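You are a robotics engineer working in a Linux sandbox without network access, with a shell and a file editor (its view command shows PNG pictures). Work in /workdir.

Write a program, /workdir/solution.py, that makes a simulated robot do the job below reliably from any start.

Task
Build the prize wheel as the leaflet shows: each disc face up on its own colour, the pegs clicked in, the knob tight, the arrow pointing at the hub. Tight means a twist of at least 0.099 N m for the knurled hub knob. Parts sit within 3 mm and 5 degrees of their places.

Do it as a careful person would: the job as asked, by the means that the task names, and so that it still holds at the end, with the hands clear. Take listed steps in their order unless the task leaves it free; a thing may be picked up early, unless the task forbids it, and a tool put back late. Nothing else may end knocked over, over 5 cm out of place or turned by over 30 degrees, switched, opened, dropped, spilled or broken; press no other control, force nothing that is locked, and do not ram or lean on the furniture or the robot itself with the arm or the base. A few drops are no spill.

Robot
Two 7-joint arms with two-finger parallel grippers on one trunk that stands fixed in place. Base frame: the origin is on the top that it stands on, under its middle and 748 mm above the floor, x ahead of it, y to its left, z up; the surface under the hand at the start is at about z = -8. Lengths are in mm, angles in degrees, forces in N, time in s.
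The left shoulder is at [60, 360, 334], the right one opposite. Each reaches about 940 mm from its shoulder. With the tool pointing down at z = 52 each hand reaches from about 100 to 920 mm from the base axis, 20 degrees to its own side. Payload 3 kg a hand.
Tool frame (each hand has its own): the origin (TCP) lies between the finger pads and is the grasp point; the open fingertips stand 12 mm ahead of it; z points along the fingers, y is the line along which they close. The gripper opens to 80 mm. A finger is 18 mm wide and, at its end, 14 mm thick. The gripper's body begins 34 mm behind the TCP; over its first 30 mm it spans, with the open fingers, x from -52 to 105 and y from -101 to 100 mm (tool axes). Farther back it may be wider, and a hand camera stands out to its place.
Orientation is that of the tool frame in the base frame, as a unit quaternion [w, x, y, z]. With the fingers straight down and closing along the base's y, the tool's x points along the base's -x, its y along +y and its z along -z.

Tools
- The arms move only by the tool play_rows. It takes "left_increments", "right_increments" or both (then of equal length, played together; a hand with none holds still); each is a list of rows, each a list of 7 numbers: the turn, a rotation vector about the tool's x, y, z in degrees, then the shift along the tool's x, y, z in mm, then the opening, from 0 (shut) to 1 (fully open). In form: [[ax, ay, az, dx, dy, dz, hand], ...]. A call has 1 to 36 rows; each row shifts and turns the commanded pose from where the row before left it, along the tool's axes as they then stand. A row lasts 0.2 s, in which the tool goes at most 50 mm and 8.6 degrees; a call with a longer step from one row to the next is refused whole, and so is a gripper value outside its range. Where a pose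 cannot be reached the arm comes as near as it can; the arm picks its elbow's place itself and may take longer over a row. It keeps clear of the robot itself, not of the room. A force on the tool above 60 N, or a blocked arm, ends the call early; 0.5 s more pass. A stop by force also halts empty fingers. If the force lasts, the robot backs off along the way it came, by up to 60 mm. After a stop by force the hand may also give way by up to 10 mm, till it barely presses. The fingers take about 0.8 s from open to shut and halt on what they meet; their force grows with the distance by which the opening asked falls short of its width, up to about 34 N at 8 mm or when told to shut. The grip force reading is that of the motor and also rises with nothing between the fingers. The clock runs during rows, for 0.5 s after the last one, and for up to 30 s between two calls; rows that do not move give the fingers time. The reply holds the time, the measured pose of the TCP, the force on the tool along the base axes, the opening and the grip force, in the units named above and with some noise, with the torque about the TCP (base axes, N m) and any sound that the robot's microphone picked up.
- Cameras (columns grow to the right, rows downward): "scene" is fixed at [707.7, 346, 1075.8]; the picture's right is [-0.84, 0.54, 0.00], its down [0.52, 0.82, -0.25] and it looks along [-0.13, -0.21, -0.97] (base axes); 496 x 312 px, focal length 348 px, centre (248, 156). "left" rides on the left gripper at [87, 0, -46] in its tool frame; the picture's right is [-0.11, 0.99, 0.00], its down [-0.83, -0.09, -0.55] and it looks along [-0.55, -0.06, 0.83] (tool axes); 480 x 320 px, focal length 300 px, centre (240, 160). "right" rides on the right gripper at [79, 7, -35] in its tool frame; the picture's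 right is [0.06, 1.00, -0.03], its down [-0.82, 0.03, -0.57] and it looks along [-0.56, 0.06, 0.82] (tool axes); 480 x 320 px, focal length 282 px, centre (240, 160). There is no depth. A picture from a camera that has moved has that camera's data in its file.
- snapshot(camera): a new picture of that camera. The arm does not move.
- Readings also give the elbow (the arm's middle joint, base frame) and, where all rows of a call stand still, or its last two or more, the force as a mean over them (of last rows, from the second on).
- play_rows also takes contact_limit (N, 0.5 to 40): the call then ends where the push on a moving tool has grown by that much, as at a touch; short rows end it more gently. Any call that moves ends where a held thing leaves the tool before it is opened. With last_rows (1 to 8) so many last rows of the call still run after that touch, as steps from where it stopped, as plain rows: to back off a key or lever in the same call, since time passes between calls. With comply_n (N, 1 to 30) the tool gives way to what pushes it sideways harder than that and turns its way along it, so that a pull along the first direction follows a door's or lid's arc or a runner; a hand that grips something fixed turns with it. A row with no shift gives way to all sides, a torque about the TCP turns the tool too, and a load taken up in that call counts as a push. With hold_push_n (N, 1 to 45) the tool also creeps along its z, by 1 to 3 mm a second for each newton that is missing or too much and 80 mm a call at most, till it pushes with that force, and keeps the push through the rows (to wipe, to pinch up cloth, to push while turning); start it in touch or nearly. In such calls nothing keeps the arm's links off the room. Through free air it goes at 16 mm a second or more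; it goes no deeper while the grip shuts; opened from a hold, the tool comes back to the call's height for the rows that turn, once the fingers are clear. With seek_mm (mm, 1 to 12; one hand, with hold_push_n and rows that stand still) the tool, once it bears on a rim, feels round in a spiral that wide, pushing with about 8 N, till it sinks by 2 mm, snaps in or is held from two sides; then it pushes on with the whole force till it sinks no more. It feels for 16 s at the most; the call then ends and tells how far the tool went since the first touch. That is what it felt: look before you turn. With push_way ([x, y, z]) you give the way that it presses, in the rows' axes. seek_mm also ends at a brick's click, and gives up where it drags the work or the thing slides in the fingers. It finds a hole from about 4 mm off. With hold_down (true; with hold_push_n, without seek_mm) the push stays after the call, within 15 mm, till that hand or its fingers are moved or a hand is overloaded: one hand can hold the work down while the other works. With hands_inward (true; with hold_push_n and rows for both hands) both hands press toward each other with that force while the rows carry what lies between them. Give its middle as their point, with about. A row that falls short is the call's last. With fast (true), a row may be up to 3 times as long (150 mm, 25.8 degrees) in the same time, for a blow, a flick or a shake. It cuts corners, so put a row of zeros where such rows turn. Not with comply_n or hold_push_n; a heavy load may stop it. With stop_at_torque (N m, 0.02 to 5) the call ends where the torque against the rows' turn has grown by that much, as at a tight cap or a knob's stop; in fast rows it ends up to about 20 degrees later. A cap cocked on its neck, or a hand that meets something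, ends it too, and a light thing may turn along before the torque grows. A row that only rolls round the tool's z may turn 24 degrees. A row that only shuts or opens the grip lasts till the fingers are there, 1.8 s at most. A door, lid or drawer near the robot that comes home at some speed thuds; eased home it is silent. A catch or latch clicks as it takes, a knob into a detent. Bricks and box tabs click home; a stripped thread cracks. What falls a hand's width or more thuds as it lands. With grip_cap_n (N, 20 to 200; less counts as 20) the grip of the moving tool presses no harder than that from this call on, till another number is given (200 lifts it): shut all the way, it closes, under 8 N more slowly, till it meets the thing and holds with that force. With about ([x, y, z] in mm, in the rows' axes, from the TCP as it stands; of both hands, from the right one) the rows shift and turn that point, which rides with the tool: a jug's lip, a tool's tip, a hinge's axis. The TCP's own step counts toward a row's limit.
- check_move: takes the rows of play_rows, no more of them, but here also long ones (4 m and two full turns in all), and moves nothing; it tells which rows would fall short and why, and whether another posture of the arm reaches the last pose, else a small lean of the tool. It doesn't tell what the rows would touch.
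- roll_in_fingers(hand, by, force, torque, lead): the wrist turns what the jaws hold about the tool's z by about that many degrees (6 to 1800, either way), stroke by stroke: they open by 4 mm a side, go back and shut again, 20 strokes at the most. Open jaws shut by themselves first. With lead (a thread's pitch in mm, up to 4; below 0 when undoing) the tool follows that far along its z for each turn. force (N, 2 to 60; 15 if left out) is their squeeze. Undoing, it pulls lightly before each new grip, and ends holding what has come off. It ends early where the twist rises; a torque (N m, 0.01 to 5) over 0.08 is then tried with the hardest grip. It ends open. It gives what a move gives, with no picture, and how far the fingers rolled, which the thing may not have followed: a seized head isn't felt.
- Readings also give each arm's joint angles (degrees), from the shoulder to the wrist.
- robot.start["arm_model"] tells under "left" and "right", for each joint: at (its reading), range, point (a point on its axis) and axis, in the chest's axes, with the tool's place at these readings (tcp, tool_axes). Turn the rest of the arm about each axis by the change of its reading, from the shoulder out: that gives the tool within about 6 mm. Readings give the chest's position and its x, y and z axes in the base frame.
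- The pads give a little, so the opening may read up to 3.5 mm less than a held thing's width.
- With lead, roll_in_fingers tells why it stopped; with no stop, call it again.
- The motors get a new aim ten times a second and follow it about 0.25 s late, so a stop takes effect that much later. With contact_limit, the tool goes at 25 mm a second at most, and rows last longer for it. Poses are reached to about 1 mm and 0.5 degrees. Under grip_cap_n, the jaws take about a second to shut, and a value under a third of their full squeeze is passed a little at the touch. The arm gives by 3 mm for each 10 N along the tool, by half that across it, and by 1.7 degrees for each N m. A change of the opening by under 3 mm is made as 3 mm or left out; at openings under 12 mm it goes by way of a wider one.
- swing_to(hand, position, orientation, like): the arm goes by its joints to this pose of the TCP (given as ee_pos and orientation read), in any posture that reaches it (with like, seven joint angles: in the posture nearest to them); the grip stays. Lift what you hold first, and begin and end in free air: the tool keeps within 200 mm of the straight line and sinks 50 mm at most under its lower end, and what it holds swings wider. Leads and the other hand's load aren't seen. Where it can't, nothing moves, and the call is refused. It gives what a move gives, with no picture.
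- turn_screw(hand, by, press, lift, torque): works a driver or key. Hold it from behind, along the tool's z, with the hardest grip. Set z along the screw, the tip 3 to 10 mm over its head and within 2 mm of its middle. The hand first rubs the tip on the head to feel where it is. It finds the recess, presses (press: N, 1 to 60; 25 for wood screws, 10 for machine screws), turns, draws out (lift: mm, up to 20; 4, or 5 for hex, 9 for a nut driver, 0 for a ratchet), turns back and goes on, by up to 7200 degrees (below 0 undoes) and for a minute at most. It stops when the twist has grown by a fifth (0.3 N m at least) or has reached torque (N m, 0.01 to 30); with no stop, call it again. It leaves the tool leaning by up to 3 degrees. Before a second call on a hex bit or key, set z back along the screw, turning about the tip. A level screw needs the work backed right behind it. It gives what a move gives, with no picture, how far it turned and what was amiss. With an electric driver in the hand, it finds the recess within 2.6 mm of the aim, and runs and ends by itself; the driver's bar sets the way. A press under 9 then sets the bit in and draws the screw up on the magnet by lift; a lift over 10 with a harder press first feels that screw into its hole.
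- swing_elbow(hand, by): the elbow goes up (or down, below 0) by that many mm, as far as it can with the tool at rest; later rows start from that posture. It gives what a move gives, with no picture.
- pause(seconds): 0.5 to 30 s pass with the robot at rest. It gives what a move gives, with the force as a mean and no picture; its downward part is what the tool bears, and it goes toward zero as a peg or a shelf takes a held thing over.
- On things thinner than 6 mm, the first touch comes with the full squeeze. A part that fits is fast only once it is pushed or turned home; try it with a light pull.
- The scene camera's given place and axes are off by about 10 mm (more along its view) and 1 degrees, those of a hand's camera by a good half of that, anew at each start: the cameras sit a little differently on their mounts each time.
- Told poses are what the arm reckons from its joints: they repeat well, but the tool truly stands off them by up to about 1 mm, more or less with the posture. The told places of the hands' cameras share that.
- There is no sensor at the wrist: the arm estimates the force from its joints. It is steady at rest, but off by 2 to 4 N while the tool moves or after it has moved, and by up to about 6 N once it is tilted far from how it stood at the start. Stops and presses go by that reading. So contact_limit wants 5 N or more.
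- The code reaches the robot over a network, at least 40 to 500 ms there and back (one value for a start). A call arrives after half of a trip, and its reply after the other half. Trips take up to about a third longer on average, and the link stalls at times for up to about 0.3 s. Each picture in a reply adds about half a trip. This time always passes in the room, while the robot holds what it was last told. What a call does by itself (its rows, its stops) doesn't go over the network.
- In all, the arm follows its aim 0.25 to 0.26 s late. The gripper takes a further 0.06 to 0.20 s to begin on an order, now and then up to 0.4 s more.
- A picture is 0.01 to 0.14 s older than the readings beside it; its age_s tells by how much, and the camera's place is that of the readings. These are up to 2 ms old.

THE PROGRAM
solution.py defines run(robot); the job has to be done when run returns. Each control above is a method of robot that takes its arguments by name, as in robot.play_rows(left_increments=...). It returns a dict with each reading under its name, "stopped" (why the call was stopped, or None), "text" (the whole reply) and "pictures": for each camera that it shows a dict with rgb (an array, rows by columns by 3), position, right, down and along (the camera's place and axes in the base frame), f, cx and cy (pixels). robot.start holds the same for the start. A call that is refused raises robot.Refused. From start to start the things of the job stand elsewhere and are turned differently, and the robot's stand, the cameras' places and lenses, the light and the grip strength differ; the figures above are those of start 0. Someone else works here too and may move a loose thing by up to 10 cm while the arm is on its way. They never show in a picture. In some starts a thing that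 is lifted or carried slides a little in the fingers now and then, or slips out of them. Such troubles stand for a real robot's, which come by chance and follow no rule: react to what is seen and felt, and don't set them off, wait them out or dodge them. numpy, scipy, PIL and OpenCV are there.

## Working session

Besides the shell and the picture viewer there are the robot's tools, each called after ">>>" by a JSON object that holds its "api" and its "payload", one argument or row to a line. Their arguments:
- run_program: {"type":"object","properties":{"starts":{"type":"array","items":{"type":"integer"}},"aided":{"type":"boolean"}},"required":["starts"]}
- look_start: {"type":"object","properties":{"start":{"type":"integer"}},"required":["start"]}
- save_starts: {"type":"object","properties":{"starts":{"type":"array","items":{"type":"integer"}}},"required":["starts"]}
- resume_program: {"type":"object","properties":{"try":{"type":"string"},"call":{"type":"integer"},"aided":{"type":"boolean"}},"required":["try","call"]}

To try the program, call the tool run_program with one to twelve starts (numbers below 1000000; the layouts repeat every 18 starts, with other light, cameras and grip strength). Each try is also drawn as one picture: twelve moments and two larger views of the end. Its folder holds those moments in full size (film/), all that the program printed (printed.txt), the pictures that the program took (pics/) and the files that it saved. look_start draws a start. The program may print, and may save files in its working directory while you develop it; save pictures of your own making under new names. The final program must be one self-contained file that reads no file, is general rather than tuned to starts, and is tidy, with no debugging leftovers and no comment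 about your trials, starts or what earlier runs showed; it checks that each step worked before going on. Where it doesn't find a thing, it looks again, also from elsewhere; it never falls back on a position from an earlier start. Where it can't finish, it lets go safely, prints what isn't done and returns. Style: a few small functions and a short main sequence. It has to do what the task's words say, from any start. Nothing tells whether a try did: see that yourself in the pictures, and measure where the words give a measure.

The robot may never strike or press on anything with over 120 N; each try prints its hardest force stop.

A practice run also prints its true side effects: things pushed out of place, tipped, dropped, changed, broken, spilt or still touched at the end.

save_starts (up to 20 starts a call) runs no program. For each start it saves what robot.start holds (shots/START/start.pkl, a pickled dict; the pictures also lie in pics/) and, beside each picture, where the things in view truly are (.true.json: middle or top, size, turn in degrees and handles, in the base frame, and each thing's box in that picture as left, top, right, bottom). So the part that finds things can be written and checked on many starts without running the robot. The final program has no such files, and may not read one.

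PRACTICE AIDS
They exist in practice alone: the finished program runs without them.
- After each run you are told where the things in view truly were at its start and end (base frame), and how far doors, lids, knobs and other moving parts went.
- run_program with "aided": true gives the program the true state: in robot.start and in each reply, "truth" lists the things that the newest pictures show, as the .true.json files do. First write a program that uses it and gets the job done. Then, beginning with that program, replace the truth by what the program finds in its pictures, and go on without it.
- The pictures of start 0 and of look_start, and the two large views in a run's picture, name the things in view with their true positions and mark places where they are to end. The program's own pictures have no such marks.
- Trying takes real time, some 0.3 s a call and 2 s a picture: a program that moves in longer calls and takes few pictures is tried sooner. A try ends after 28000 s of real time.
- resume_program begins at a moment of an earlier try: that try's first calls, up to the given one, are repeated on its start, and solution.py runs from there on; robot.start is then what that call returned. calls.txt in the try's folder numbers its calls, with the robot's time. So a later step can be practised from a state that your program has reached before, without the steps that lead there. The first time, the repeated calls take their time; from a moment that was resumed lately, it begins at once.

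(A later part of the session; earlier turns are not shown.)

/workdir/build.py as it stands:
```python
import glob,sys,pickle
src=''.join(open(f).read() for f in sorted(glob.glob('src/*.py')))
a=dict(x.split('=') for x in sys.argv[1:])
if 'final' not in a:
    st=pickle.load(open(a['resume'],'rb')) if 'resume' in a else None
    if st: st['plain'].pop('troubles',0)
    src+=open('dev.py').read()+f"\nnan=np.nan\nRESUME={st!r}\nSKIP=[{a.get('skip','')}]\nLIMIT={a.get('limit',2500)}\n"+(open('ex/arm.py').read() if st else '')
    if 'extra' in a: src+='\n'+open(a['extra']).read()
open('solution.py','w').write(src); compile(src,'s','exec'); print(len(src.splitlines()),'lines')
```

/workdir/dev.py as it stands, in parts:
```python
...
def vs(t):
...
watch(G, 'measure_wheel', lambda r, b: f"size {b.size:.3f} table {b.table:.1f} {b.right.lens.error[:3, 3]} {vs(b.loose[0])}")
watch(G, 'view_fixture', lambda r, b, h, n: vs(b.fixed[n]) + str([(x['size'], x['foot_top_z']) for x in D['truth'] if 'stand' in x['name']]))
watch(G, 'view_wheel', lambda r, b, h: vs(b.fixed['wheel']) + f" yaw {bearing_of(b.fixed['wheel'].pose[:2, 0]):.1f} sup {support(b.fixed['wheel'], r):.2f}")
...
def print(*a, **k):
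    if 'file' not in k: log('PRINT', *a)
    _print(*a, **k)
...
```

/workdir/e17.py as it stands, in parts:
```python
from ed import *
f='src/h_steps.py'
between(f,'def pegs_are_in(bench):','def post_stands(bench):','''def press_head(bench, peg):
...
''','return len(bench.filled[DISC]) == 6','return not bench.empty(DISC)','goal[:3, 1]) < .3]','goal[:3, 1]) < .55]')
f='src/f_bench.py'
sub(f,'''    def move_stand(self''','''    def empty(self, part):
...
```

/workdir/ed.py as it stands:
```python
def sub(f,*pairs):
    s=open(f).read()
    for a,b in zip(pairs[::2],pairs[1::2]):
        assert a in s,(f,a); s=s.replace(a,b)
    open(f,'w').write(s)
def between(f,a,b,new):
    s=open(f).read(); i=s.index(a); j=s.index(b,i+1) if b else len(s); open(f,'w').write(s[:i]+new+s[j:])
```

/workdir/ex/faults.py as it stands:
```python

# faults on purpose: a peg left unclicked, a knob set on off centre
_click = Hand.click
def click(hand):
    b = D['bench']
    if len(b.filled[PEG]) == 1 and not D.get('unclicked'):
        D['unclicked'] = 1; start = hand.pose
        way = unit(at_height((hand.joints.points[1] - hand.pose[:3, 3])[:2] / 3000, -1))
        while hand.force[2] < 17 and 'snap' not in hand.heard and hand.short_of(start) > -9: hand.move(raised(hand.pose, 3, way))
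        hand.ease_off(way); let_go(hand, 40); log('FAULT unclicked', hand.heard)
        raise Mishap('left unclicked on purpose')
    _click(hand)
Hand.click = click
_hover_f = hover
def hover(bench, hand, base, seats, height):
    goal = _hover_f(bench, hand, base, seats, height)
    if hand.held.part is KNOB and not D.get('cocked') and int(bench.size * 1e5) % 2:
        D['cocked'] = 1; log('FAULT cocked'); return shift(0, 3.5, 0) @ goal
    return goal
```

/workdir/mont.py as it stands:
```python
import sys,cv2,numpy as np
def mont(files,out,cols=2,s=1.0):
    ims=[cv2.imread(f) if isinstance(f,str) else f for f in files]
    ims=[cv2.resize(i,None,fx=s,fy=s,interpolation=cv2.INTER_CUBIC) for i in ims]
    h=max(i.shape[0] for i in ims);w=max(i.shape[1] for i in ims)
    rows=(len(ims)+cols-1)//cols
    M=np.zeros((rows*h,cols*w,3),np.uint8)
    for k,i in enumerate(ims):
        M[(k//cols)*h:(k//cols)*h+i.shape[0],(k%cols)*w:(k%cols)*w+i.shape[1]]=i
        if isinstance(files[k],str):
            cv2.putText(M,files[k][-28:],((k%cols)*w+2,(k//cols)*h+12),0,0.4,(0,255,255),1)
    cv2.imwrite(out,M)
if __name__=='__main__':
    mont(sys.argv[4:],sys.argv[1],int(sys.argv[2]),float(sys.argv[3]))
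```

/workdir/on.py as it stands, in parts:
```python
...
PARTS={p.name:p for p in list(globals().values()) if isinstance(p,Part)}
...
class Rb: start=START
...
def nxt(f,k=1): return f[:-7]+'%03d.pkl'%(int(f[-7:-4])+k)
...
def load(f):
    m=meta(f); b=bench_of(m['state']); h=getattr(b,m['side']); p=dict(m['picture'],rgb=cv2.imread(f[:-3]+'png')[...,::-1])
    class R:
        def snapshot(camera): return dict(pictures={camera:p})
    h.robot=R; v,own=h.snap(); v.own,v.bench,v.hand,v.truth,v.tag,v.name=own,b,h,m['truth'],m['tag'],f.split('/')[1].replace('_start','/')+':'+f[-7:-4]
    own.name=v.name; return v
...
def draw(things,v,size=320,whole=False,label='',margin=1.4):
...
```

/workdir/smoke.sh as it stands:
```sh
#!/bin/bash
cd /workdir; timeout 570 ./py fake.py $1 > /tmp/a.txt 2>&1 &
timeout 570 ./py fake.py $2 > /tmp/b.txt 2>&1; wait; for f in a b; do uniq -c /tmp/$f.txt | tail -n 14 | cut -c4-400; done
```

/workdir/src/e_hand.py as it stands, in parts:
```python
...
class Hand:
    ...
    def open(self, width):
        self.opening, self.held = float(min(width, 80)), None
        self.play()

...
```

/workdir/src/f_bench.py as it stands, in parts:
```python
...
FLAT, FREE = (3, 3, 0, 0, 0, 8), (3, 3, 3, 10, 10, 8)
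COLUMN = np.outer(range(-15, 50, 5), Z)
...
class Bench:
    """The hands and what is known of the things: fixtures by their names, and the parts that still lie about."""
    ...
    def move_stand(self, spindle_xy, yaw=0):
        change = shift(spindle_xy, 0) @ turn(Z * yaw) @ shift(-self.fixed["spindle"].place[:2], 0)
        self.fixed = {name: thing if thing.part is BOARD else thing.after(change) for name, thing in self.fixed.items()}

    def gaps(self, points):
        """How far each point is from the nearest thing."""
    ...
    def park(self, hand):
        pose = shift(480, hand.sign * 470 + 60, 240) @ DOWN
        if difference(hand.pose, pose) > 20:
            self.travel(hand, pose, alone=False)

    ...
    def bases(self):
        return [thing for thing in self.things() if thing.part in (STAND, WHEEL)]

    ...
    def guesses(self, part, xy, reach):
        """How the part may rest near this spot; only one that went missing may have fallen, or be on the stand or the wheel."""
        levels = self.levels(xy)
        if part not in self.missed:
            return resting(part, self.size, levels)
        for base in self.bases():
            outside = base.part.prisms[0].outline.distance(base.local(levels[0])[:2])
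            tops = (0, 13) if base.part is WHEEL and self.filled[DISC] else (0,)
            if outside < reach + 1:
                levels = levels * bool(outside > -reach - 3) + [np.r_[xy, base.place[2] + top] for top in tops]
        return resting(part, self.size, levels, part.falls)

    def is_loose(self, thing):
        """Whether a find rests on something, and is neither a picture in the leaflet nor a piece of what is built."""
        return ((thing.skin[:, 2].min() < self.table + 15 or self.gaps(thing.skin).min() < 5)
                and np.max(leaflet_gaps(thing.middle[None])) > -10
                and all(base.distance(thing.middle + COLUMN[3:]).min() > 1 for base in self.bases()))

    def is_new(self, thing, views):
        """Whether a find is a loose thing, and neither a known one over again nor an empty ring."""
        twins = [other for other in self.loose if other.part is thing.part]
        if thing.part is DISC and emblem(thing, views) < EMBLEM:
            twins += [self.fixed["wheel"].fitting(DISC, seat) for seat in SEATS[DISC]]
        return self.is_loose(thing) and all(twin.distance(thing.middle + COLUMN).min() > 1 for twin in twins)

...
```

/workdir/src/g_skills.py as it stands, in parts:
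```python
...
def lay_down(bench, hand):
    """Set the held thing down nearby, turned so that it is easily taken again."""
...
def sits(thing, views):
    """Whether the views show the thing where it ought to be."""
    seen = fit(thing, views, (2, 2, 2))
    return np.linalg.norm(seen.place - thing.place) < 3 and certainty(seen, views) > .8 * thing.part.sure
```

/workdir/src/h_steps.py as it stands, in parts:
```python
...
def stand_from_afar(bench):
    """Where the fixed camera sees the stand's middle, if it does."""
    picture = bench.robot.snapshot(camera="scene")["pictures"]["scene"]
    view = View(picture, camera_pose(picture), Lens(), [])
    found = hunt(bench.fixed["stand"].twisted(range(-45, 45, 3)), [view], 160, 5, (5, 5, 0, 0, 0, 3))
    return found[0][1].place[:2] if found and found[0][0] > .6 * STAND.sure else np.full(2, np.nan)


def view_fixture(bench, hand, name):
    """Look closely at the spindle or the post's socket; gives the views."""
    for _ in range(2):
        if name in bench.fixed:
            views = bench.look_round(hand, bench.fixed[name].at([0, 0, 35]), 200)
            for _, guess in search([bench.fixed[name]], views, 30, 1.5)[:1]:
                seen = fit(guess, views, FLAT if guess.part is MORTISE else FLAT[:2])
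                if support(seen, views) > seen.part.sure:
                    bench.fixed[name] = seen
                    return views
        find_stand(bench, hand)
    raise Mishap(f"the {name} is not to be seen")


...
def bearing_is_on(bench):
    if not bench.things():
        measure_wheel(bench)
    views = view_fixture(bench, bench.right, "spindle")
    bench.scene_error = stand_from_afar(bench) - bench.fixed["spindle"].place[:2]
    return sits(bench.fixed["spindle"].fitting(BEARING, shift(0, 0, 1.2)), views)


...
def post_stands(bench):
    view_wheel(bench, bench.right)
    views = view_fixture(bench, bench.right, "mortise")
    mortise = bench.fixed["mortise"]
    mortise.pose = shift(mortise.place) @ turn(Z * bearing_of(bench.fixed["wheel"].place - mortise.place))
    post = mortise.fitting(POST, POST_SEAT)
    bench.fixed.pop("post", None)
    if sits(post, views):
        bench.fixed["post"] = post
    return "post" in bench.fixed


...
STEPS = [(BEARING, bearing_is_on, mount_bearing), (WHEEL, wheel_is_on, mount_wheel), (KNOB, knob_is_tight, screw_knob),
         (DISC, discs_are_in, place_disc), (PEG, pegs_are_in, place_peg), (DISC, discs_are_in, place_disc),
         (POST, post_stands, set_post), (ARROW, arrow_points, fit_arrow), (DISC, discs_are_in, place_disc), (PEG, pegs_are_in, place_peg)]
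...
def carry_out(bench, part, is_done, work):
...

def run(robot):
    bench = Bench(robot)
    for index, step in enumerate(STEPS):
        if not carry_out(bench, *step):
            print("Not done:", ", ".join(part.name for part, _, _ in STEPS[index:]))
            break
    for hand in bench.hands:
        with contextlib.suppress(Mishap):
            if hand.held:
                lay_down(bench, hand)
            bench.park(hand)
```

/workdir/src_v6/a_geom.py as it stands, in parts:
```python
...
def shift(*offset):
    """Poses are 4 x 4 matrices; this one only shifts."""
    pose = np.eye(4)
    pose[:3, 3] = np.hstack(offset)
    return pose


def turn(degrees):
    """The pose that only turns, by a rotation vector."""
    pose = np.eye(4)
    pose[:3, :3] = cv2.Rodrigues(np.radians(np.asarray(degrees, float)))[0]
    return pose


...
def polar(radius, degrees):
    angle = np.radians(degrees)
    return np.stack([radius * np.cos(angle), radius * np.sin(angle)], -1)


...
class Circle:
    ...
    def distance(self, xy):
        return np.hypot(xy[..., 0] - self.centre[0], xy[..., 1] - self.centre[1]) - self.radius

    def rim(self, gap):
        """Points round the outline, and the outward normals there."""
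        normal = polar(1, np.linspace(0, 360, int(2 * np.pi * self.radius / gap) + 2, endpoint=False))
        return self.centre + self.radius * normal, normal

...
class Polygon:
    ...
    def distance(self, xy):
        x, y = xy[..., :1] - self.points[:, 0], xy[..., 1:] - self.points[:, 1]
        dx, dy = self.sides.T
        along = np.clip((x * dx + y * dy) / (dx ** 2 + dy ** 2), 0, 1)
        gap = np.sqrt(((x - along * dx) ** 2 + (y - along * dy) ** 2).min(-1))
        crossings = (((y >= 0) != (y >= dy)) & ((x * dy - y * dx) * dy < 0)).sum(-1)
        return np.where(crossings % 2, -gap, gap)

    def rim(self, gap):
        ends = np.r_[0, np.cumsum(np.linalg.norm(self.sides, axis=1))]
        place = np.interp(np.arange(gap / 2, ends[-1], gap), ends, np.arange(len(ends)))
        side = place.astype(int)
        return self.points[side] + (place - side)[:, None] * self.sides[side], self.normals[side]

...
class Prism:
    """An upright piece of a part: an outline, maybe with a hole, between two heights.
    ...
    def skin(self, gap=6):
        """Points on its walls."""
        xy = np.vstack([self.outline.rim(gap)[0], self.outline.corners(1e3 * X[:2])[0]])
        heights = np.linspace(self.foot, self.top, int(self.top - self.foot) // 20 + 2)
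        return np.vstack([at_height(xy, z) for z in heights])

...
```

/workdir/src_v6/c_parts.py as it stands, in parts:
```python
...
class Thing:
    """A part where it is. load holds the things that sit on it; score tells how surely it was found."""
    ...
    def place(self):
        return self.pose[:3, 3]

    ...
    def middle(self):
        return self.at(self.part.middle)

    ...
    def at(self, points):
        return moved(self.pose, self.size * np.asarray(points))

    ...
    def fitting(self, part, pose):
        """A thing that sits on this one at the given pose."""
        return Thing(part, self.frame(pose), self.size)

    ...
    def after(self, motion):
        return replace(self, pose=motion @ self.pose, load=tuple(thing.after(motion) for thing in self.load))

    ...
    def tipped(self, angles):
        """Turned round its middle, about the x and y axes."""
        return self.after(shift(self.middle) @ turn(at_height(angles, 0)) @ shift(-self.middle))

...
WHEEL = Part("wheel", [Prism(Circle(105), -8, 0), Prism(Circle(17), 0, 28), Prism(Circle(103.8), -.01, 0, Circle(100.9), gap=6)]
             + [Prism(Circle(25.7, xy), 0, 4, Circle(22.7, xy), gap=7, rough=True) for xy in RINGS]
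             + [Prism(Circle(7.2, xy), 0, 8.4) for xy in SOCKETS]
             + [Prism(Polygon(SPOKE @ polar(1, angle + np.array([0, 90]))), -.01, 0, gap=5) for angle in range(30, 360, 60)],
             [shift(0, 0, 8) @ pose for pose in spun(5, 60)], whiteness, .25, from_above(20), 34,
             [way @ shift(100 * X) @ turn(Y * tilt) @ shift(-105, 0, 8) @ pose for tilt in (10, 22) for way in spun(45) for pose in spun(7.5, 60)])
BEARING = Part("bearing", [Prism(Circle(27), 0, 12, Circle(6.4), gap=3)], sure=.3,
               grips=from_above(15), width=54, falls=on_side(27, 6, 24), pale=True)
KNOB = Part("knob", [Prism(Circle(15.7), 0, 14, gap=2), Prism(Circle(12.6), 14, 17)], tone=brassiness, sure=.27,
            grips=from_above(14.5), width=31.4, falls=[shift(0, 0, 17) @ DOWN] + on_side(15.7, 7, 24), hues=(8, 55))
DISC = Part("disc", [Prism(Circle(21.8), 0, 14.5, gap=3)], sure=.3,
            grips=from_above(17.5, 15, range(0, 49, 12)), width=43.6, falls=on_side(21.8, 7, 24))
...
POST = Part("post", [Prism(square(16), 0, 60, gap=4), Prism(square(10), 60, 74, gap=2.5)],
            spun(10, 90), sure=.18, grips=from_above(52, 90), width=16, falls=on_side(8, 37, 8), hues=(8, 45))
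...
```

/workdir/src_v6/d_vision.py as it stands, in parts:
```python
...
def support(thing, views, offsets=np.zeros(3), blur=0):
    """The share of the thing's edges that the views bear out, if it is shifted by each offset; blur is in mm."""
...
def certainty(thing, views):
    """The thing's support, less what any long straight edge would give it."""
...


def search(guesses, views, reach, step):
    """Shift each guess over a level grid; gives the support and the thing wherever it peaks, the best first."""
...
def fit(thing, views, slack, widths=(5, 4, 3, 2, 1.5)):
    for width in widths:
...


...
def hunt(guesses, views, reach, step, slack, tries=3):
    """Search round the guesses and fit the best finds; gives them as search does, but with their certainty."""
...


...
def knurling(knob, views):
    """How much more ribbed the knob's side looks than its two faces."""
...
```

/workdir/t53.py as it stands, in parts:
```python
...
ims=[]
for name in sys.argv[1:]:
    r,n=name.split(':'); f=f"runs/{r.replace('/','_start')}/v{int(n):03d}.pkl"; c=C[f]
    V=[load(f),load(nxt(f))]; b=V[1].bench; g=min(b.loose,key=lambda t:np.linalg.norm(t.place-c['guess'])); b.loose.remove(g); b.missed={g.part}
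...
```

View /tmp/m.png

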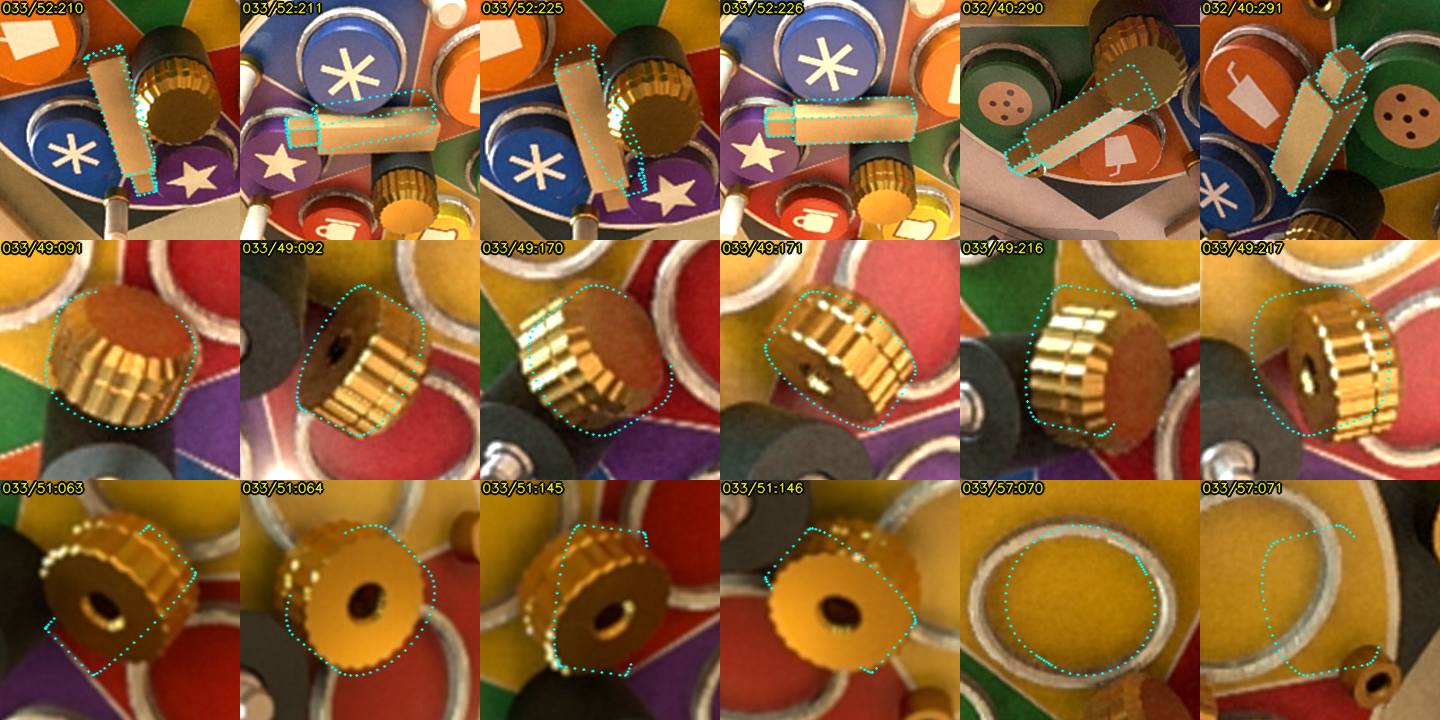

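```bash
cd /workdir && cat > t54.py <<'E'
from on import *
import re
C=[c for c in pickle.load(open('/tmp/cases.pkl','rb')) if c['kind']=='ins' and 'screw_knob' in c['tag']]
class Knurl(Circle):
    def corners(self,eye): return self.rim(4)
mode=sys.argv[1]
KNOB.prisms=[Prism(Knurl(15.7),0,13,Circle(4.5),gap=2),Prism(Circle(12.6),13,17,gap=2)]; KNOB.tone=colour
def leaning(b,level,views):
    def merit(thing): return support(thing, views) / (1 + np.clip(-b.gaps(thing.skin).min() - 1, 0, 5) / 10)
    guesses = [level.tipped(angles).after(shift(0, 0, height)) for height in (-5, 0, 5) for angle in (12, 24, 36) for angles in polar(angle, np.arange(0, 360, 720 / angle))]
    starts = [level] + [guess for _, guess in search(guesses, views, 8, 2)[:8]]
    leaning = max((fit(start, views, FREE) for start in starts), key=merit)
    differs = abs(np.sort(leaning.skin[:, 2]) - np.sort(level.skin[:, 2])).max() > 3.5
    return leaning if differs and merit(leaning) > 1.1 * merit(level) else level
P,N=[],[]
for c in C:
    T=[t for t in c['truth'] if 'knob' in t['name']]
    c['T']=T and T[0]
    if T and np.linalg.norm(c['guess'][:2]-T[0]['centre'][:2])<20: P.append(c)
    elif T: N.append(c)
print(len(P),len(N))
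P.sort(key=lambda c:-c['T']['centre'][2]-c['T']['tilt'])
for c in (P[:50] if mode=='p' else N[::6]):
    f=c['f']; V=[load(f),load(nxt(f))]; b=V[1].bench; g=min(b.loose,key=lambda t:np.linalg.norm(t.place-c['guess'])); b.loose.remove(g); b.missed={KNOB}
    if g.part is not KNOB: continue
    G=b.guesses(KNOB,g.middle[:2],0); R=[]
    for tilt in 0,90,180:
        for s,level in hunt([t for t in G if abs(t.tilt-tilt)<45],V,20,2,FLAT,6)[:1]:
            t=leaning(b,level,V); R.append((certainty(t,V),t))
    R.sort(key=lambda x:-x[0])
    if not R: print(V[0].name,'none'); continue
    t=R[0][1]; print(V[0].name,c['T']['centre'][2],c['T']['tilt'],'|',f"{R[0][0]:.2f} tilt {t.tilt:.0f} err {np.round(t.at([0,0,8.5])-c['T']['centre'],1)} kn {knurling(t,V):.2f} |",' '.join(f'{s:.2f}@{x.tilt:.0f}' for s,x in R[1:]),flush=True)
E
(timeout 560 ./py t54.py n > /tmp/n.txt &) ; timeout 560 ./py t54.py p; awk '{print $5}' /tmp/n.txt | sort -n | tail -12 | xargs
```

```text
39 168
033/51:063 50.0 167 | 0.14 tilt 90 err [ 1.6 -0.   2.8] kn 0.04 | 
033/51:145 50.0 167 | 0.13 tilt 90 err [ 1.9 -0.1  2.8] kn 0.02 | 
033/51:187 none
033/51:210 50.0 167 | 0.15 tilt 76 err [-2.7 -2.1  3.5] kn 0.32 | 
033/50:071 51.0 161 | 0.31 tilt 160 err [ 0.2  0.1 -1. ] kn 0.68 | 0.28@19 0.16@90
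031/36:008 20.0 180 | 0.32 tilt 180 err [ 0.3  0.7 -0.7] kn 0.70 | 0.29@12 0.17@90
033/49:091 44.0 90 | 0.27 tilt 95 err [-0.9 -2.2  2.2] kn 0.29 | 
033/49:170 44.0 90 | 0.21 tilt 97 err [ 1.3 -2.5  1.1] kn 0.30 | 
033/49:216 44.0 90 | 0.21 tilt 90 err [ 0.9 -2.3  1.5] kn 0.41 | 
031/36:020 8.0 36 | 0.31 tilt 147 err [ 0.2  1.5 -2. ] kn -0.03 | 0.28@37 0.21@101
031/36:028 8.0 36 | 0.32 tilt 145 err [ 0.7  2.  -2.3] kn -0.04 | 0.31@32 0.22@90
031/36:036 8.0 36 | 0.33 tilt 145 err [ 0.3  1.4 -2.6] kn 0.04 | 0.30@29 0.20@90
031/36:044 8.0 36 | 0.35 tilt 144 err [ 0.5  2.3 -2.9] kn 0.10 | 0.34@27 0.21@90
032/38:056 40.0 2 | 0.28 tilt 0 err [-0.1  0.3  0.7] kn 0.71 | 0.20@180 0.14@90
033/49:047 37.0 0 | 0.24 tilt 0 err [0.2 0.2 1.5] kn 0.79 | 0.18@180 0.17@66
033/51:049 25.0 0 | 0.22 tilt 129 err [-0.5  0.   1.4] kn -0.01 | 0.21@180 0.20@0
033/52:051 23.0 0 | 0.22 tilt 0 err [-0.4  0.5 -1.2] kn 0.81 | 0.14@67
033/50:039 20.0 0 | 0.34 tilt 179 err [-0.1 -0.1 -2.9] kn -0.18 | 0.30@0 0.24@137
033/53:039 20.0 0 | 0.30 tilt 0 err [0.  0.5 0. ] kn 0.73 | 0.25@141 0.21@180
033/51:039 18.0 0 | 0.31 tilt 176 err [-0.   0.3 -3.6] kn -0.17 | 0.29@0 0.17@90
032/42:039 17.0 0 | 0.34 tilt 136 err [ 1.7  0.6 -2.9] kn -0.01 | 0.30@0 0.22@180
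032/42:047 17.0 0 | 0.34 tilt 148 err [ 1.5  0.5 -4.4] kn -0.05 | 0.32@136 0.27@0
027/21:029 16.0 0 | 0.27 tilt 0 err [-0.3  0.4  1.1] kn 0.72 | 0.19@180 0.15@90
032/40:039 16.0 0 | 0.26 tilt 175 err [-0.4  1.  -4. ] kn -0.13 | 0.20@0 0.16@98
032/40:047 16.0 0 | 0.22 tilt 0 err [-0.3  1.  -0.5] kn 0.65 | 0.15@180 0.14@90
032/40:055 16.0 0 | 0.26 tilt 173 err [-0.9  1.2 -4.6] kn -0.17 | 0.26@0 0.22@130
033/52:064 16.0 0 | 0.31 tilt 179 err [-0.9  0.3 -4.3] kn -0.09 | 0.27@0 0.24@130
033/57:039 16.0 0 | 0.32 tilt 161 err [-0.1  0.3 -3.2] kn -0.20 | 0.28@139 0.28@0
032/38:039 14.0 0 | 0.33 tilt 178 err [-1.3 -0.5 -3.5] kn -0.16 | 0.31@0 0.18@90
033/56:039 14.0 0 | 0.31 tilt 0 err [ 0.2 -1.   1.1] kn 0.70 | 0.24@137 0.19@180
032/45:039 12.0 0 | 0.30 tilt 135 err [ 1.8  0.8 -3.3] kn -0.06 | 0.29@0 0.21@180
032/45:047 12.0 0 | 0.30 tilt 174 err [-0.1 -0.  -3.8] kn -0.09 | 0.27@0 0.18@90
033/49:039 11.0 0 | 0.29 tilt 0 err [ 0.7 -0.4  1. ] kn 0.73 | 0.21@180 0.17@90
027/23:029 10.0 0 | 0.26 tilt 0 err [ 0.2 -0.1  0.2] kn 0.62 | 0.18@180 0.17@90
033/57:047 4.0 0 | 0.29 tilt 0 err [0.4 0.4 0.7] kn 0.71 | 0.19@180 0.14@90
027/34:029 3.0 0 | 0.28 tilt 0 err [0.6 0.6 0.1] kn 0.55 | 0.21@99 0.18@180
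033/52:039 3.0 0 | 0.30 tilt 179 err [-0.5  0.4 -4. ] kn -0.22 | 0.27@0 0.12@90
032/37:039 2.0 0 | 0.32 tilt 149 err [ 1.5  0.6 -3.8] kn -0.11 | 0.26@0 0.13@90
032/37:047 2.0 0 | 0.26 tilt 0 err [ 0.6  0.4 -0.4] kn 0.64 | 0.16@180 0.13@90
0.22 0.23 0.24 0.24 0.25 0.25 0.25 0.25 0.25 0.26 0.28 0.28
```

```bash
cd /workdir; cat > t55.py <<'E'
from on import *
r,n=sys.argv[1].split(':'); f=f"runs/{r.replace('/','_start')}/v{int(n):03d}.pkl"; part=PARTS[sys.argv[2]]; c=np.array(sys.argv[3].split(','),float)
V=[load(nxt(f,k)) for k in range(3)]; b=V[2].bench; b.missed={part}
G=b.guesses(part,c[:2],45); print(sorted({round(g.middle[2]) for g in G}))
for s,t in search(G,V,20,2.5)[:6]: print(f'{s:.2f}',t.middle,t.tilt)
R=hunt(G,V,20,2.5,FLAT,6)
for s,t in R: print(f'cert {s:.2f} sup {support(t,V):.2f}',t.middle,t.tilt,b.is_loose(t),b.is_new(t,V))
cv2.imwrite('/tmp/m.png',np.hstack([draw([R[0][1]],v,320,whole=True) for v in V]))
E
./py t55.py 033/50:102 disc 437,152,32
```

```text
[7, 19, 22, 25, 34, 40, 46, 59, 61, 74]
0.45 [439.5  152.    25.11] 0.0
0.37 [439.5  152.    19.35] 0.0
0.30 [444.5  149.5    7.25] 0.0
0.29 [437.   152.    46.23] 0.0
0.22 [439.5  152.    59.23] 0.0
0.19 [426.88 132.21  33.78] 90.0
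cert 0.48 sup 0.49 [438.24 152.6   25.11] 0.0 False False
cert 0.13 sup 0.18 [456.85 138.79  21.68] 90.0 True True
cert 0.10 sup 0.16 [426.9  132.89  33.78] 90.0 True True
```

View /tmp/m.png

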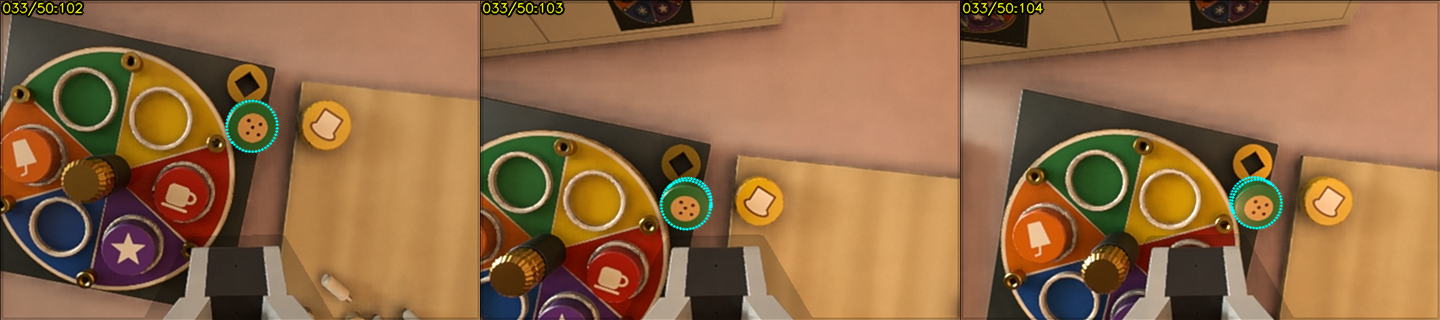

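```bash
cd /workdir && cat >> t55.py <<'E'
t=R[0][1]; print(t.skin[:,2].min(),b.table,b.gaps(t.skin).min(),[base.distance(t.middle+COLUMN[3:]).min() for base in b.bases()],b.fixed['mortise'].place)
cv2.imwrite('/tmp/m.png',np.hstack([draw([R[0][1],b.fixed['stand'],b.fixed['wheel']],v,320,whole=True) for v in V]))
E
./py t55.py 033/50:102 disc 437,152,32 | tail -1
```

```text
17.915674888524546 0.06464950317454665 -0.7829734944029211 [np.float64(-1.429621580494359), np.float64(20.825645238354138)] [423.77 157.78  17.92]
```

View /tmp/m.png

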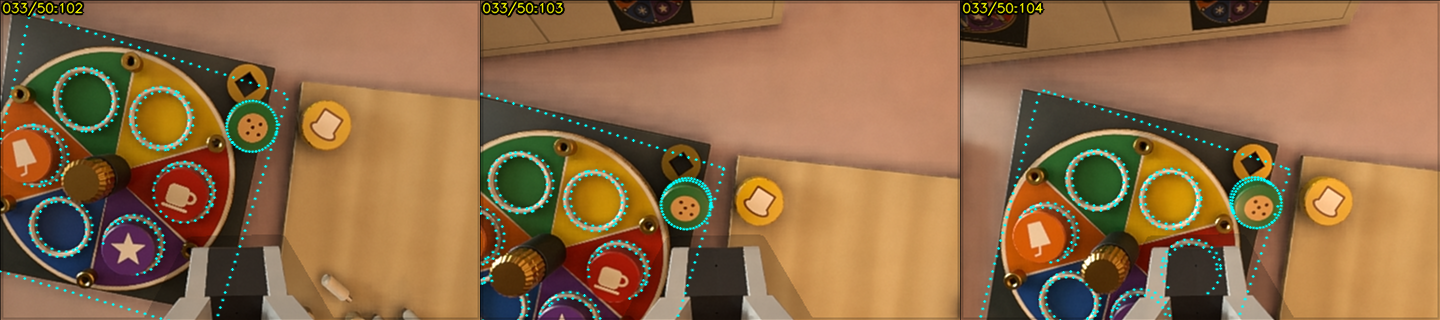

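```bash
cd /workdir && cat > e18.py <<'E'
from ed import *
f='src/h_steps.py'
sub(f,'''"""Look closely at the spindle or the post's socket; gives the views."""''','''"""Look closely at the spindle or the post's socket; gives it and the views."""''','''                    bench.fixed[name] = seen
                    return views
''','''                    return seen, views
''','''    views = view_fixture(bench, bench.right, "spindle")
    bench.scene_error = stand_from_afar(bench) - bench.fixed["spindle"].place[:2]
    return sits(bench.fixed["spindle"].fitting(BEARING, shift(0, 0, 1.2)), views)
''','''    spindle, views = view_fixture(bench, bench.right, "spindle")
    bench.move_stand(spindle.place[:2])
    bench.scene_error = stand_from_afar(bench) - spindle.place[:2]
    return sits(spindle.fitting(BEARING, shift(0, 0, 1.2)), views)
''','''    views = view_fixture(bench, bench.right, "mortise")
    mortise = bench.fixed["mortise"]
''','''    mortise, views = view_fixture(bench, bench.right, "mortise")
    bench.fixed["mortise"] = mortise
''')
between(f,'def run(robot):',None,'''def run(robot):
    bench, steps = Bench(robot), list(STEPS)
    try:
        while steps and carry_out(bench, *steps[0]):
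            steps.pop(0)
    finally:
        if steps:
            print("Not done:", ", ".join(dict.fromkeys(part.name for part, _, _ in steps)))
        for hand in bench.hands:
            withdraw(bench, hand)
''')
sub(f,'def run(robot):','''def withdraw(bench, hand):
    with contextlib.suppress(Mishap):
        if hand.held:
            lay_down(bench, hand)
        bench.park(hand)


def run(robot):''')
sub('src/f_bench.py','''            tops = (0, 13) if base.part is WHEEL and self.filled[DISC] else (0,)
''','''            tops = range(0, 14 if self.filled[DISC] else 5, 13 if reach else 4) if base.part is WHEEL else (0,)
''')
sub('dev.py',"vs(b.fixed[n]) + str","vs(r[0]) + str")
sub('ex/faults.py','    _click(hand)\n','    return _click(hand)\n')
E
./py e18.py; ./py t53.py 033/52:210 033/52:225 033/52:282 033/49:91 033/51:63 033/51:145
```

```text
033/52:210 90 level 0.17 [501.65  25.75  47.4 ] -> [499.54  21.55  53.04] tilt 87 sup 0.30 cert 0.22 kn 0.25 loose True
033/52:225 90 level 0.18 [502.13  28.58  43.4 ] -> [502.13  28.58  43.4 ] tilt 90 sup 0.24 cert 0.18 kn 0.30 loose True
033/52:282 90 level 0.16 [502.05  26.2   47.4 ] -> [500.08  23.76  52.7 ] tilt 90 sup 0.21 cert 0.14 kn 0.06 loose True
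033/49:91 0 level 0.11 [473.97  94.96  41.05] -> [474.59  94.96  41.5 ] tilt 81 sup 0.11 cert 0.09 kn 0.44 loose True
033/49:91 90 level 0.18 [484.36 109.29  49.54] -> [486.4  109.77  44.33] tilt 86 sup 0.06 cert 0.03 kn 0.53 loose True
033/49:91 180 level 0.14 [485.26 106.15  43.98] -> [485.68 106.02  45.07] tilt 100 sup 0.10 cert 0.09 kn 0.53 loose True
033/51:63 90 level 0.18 [481.94 112.71  52.84] -> [481.94 112.71  52.84] tilt 90 sup 0.19 cert 0.18 kn 0.43 loose True
033/51:63 180 level 0.09 [481.   110.68  51.11] -> [480.51 114.2   49.62] tilt 67 sup -0.00 cert -0.02 kn 0.68 loose True
033/51:145 90 level 0.20 [481.05 112.34  52.84] -> [482.13 112.22  51.38] tilt 53 sup 0.15 cert 0.13 kn 0.65 loose True
033/51:145 180 level 0.12 [481.46 111.18  51.11] -> [483.08 112.81  51.86] tilt 58 sup 0.10 cert 0.08 kn 0.61 loose True
```

```bash
cd /workdir && cat > t56.py <<'E'
from on import *
C={c['f']:c for c in pickle.load(open('/tmp/cases.pkl','rb')) if c['kind']=='ins'}
ims=[]; rng=np.random.default_rng(0)
for n in 210,225,282:
    f=f"runs/033_start52/v{n:03d}.pkl"; V=[load(f),load(nxt(f))]; b=V[1].bench
    R=[]
    for k in range(60):
        pose=shift(502,24,49)@shift(rng.normal(0,2,3))@turn(Z*rng.normal(-10,4))@turn(Y*rng.normal(81,3))@turn(Z*rng.uniform(0,90))@shift(0,0,-37*b.size)
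        t=fit(Thing(POST,pose,b.size),V,FREE); R.append((support(t,V),t))
    R.sort(key=lambda x:-x[0])
    for s,t in R[:20:5]: print(n,f'{s:.2f} {certainty(t,V):.2f}',t.middle,f'{t.tilt:.0f}',t.pose[2,:2],f'{b.gaps(t.skin).min():.1f}')
    ims+=[draw([R[0][1]],v,240,margin=1.3) for v in V]
cv2.imwrite('/tmp/m.png',np.hstack(ims))
E
./py t56.py
```

```text
210 0.42 0.32 [500.75  24.23  49.25] 81 [-0.02  0.99] -7.0
210 0.42 0.32 [500.76  24.26  49.23] 81 [-0.02  0.99] -7.0
210 0.42 0.32 [500.78  24.24  49.25] 80 [-0.02  0.99] -7.0
210 0.35 0.26 [500.19  23.12  50.97] 82 [-0.24  0.96] -6.5
225 0.40 0.31 [500.72  24.05  49.12] 81 [-0.02  0.99] -6.1
225 0.40 0.31 [500.72  24.04  49.12] 81 [-0.99 -0.02] -8.0
225 0.40 0.31 [500.67  24.02  49.14] 81 [-0.02  0.99] -6.0
225 0.34 0.26 [500.18  22.93  50.82] 82 [-0.22  0.96] -5.5
282 0.39 0.29 [500.89  24.27  49.59] 81 [-0.99 -0.02] -7.6
282 0.39 0.29 [500.89  24.27  49.6 ] 81 [-0.99 -0.02] -7.6
282 0.38 0.29 [500.89  24.26  49.6 ] 81 [-0.99 -0.02] -7.6
282 0.37 0.29 [500.54  23.84  50.07] 82 [-0.04  0.99] -6.0
```

View /tmp/m.png

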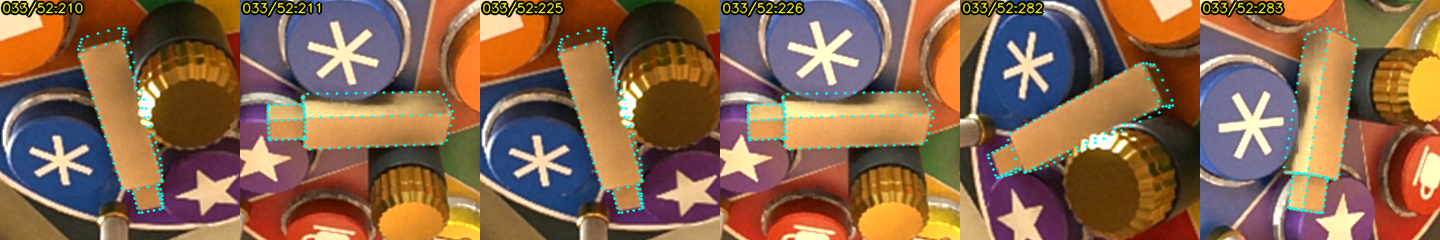

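```bash
cd /workdir && sed -n '1,/^Hand.click = click/p' ex/faults.py > ex/unclick.py && python3 build.py && timeout 560 ./smoke.sh "9 flip=1" "10 slip=post,peg,knob" 2>&1 | tail -14
```

```text
1741 lines
   1 end 737.8000000000272 calls 559 pics 149
   1 cpu 113 [('wh', 0, 0, 20), ('be', 0, 0, 1), ('kn', 0, 0, 47), ('po', -57, 117, 0), ('di', 4, 60, 20), ('di', -54, -26, 20), ('di', -4, -60, 20), ('di', -50, 34, 20), ('di', 50, -34, 20), ('di', 54, 26, 20), ('pe', 88, -6, 36), ('pe', 38, -79, 36), ('pe', -88, 7, 36), ('pe', -50, -73, 36), ('pe', 49, 73, 36), ('pe', -39, 79, 36), ('ar', -57, 117, 57)]
   1 Mishap: the knob slipped out of the fingers
   1 Mishap: the peg slipped out of the fingers
   1 Mishap: the post slipped out of the fingers
   1 end 828.8000000000424 calls 632 pics 172
   1 cpu 159 [('wh', 0, 0, 20), ('be', 0, 0, 1), ('kn', 0, 1, 48), ('po', -93, 93, 0), ('di', -43, -43, 20), ('di', 59, -16, 20), ('di', 43, 43, 20), ('di', 16, -58, 20), ('di', -15, 58, 20), ('di', -58, 16, 20), ('pe', -63, 62, 36), ('pe', 62, -62, 36), ('pe', 23, 86, 36), ('pe', -23, -85, 36), ('pe', -86, -24, 36), ('pe', 85, 23, 36), ('ar', -93, 93, 57)]
```

```bash
cd /workdir && python3 build.py limit=2600 extra=ex/unclick.py
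```

```text
1755 lines
```

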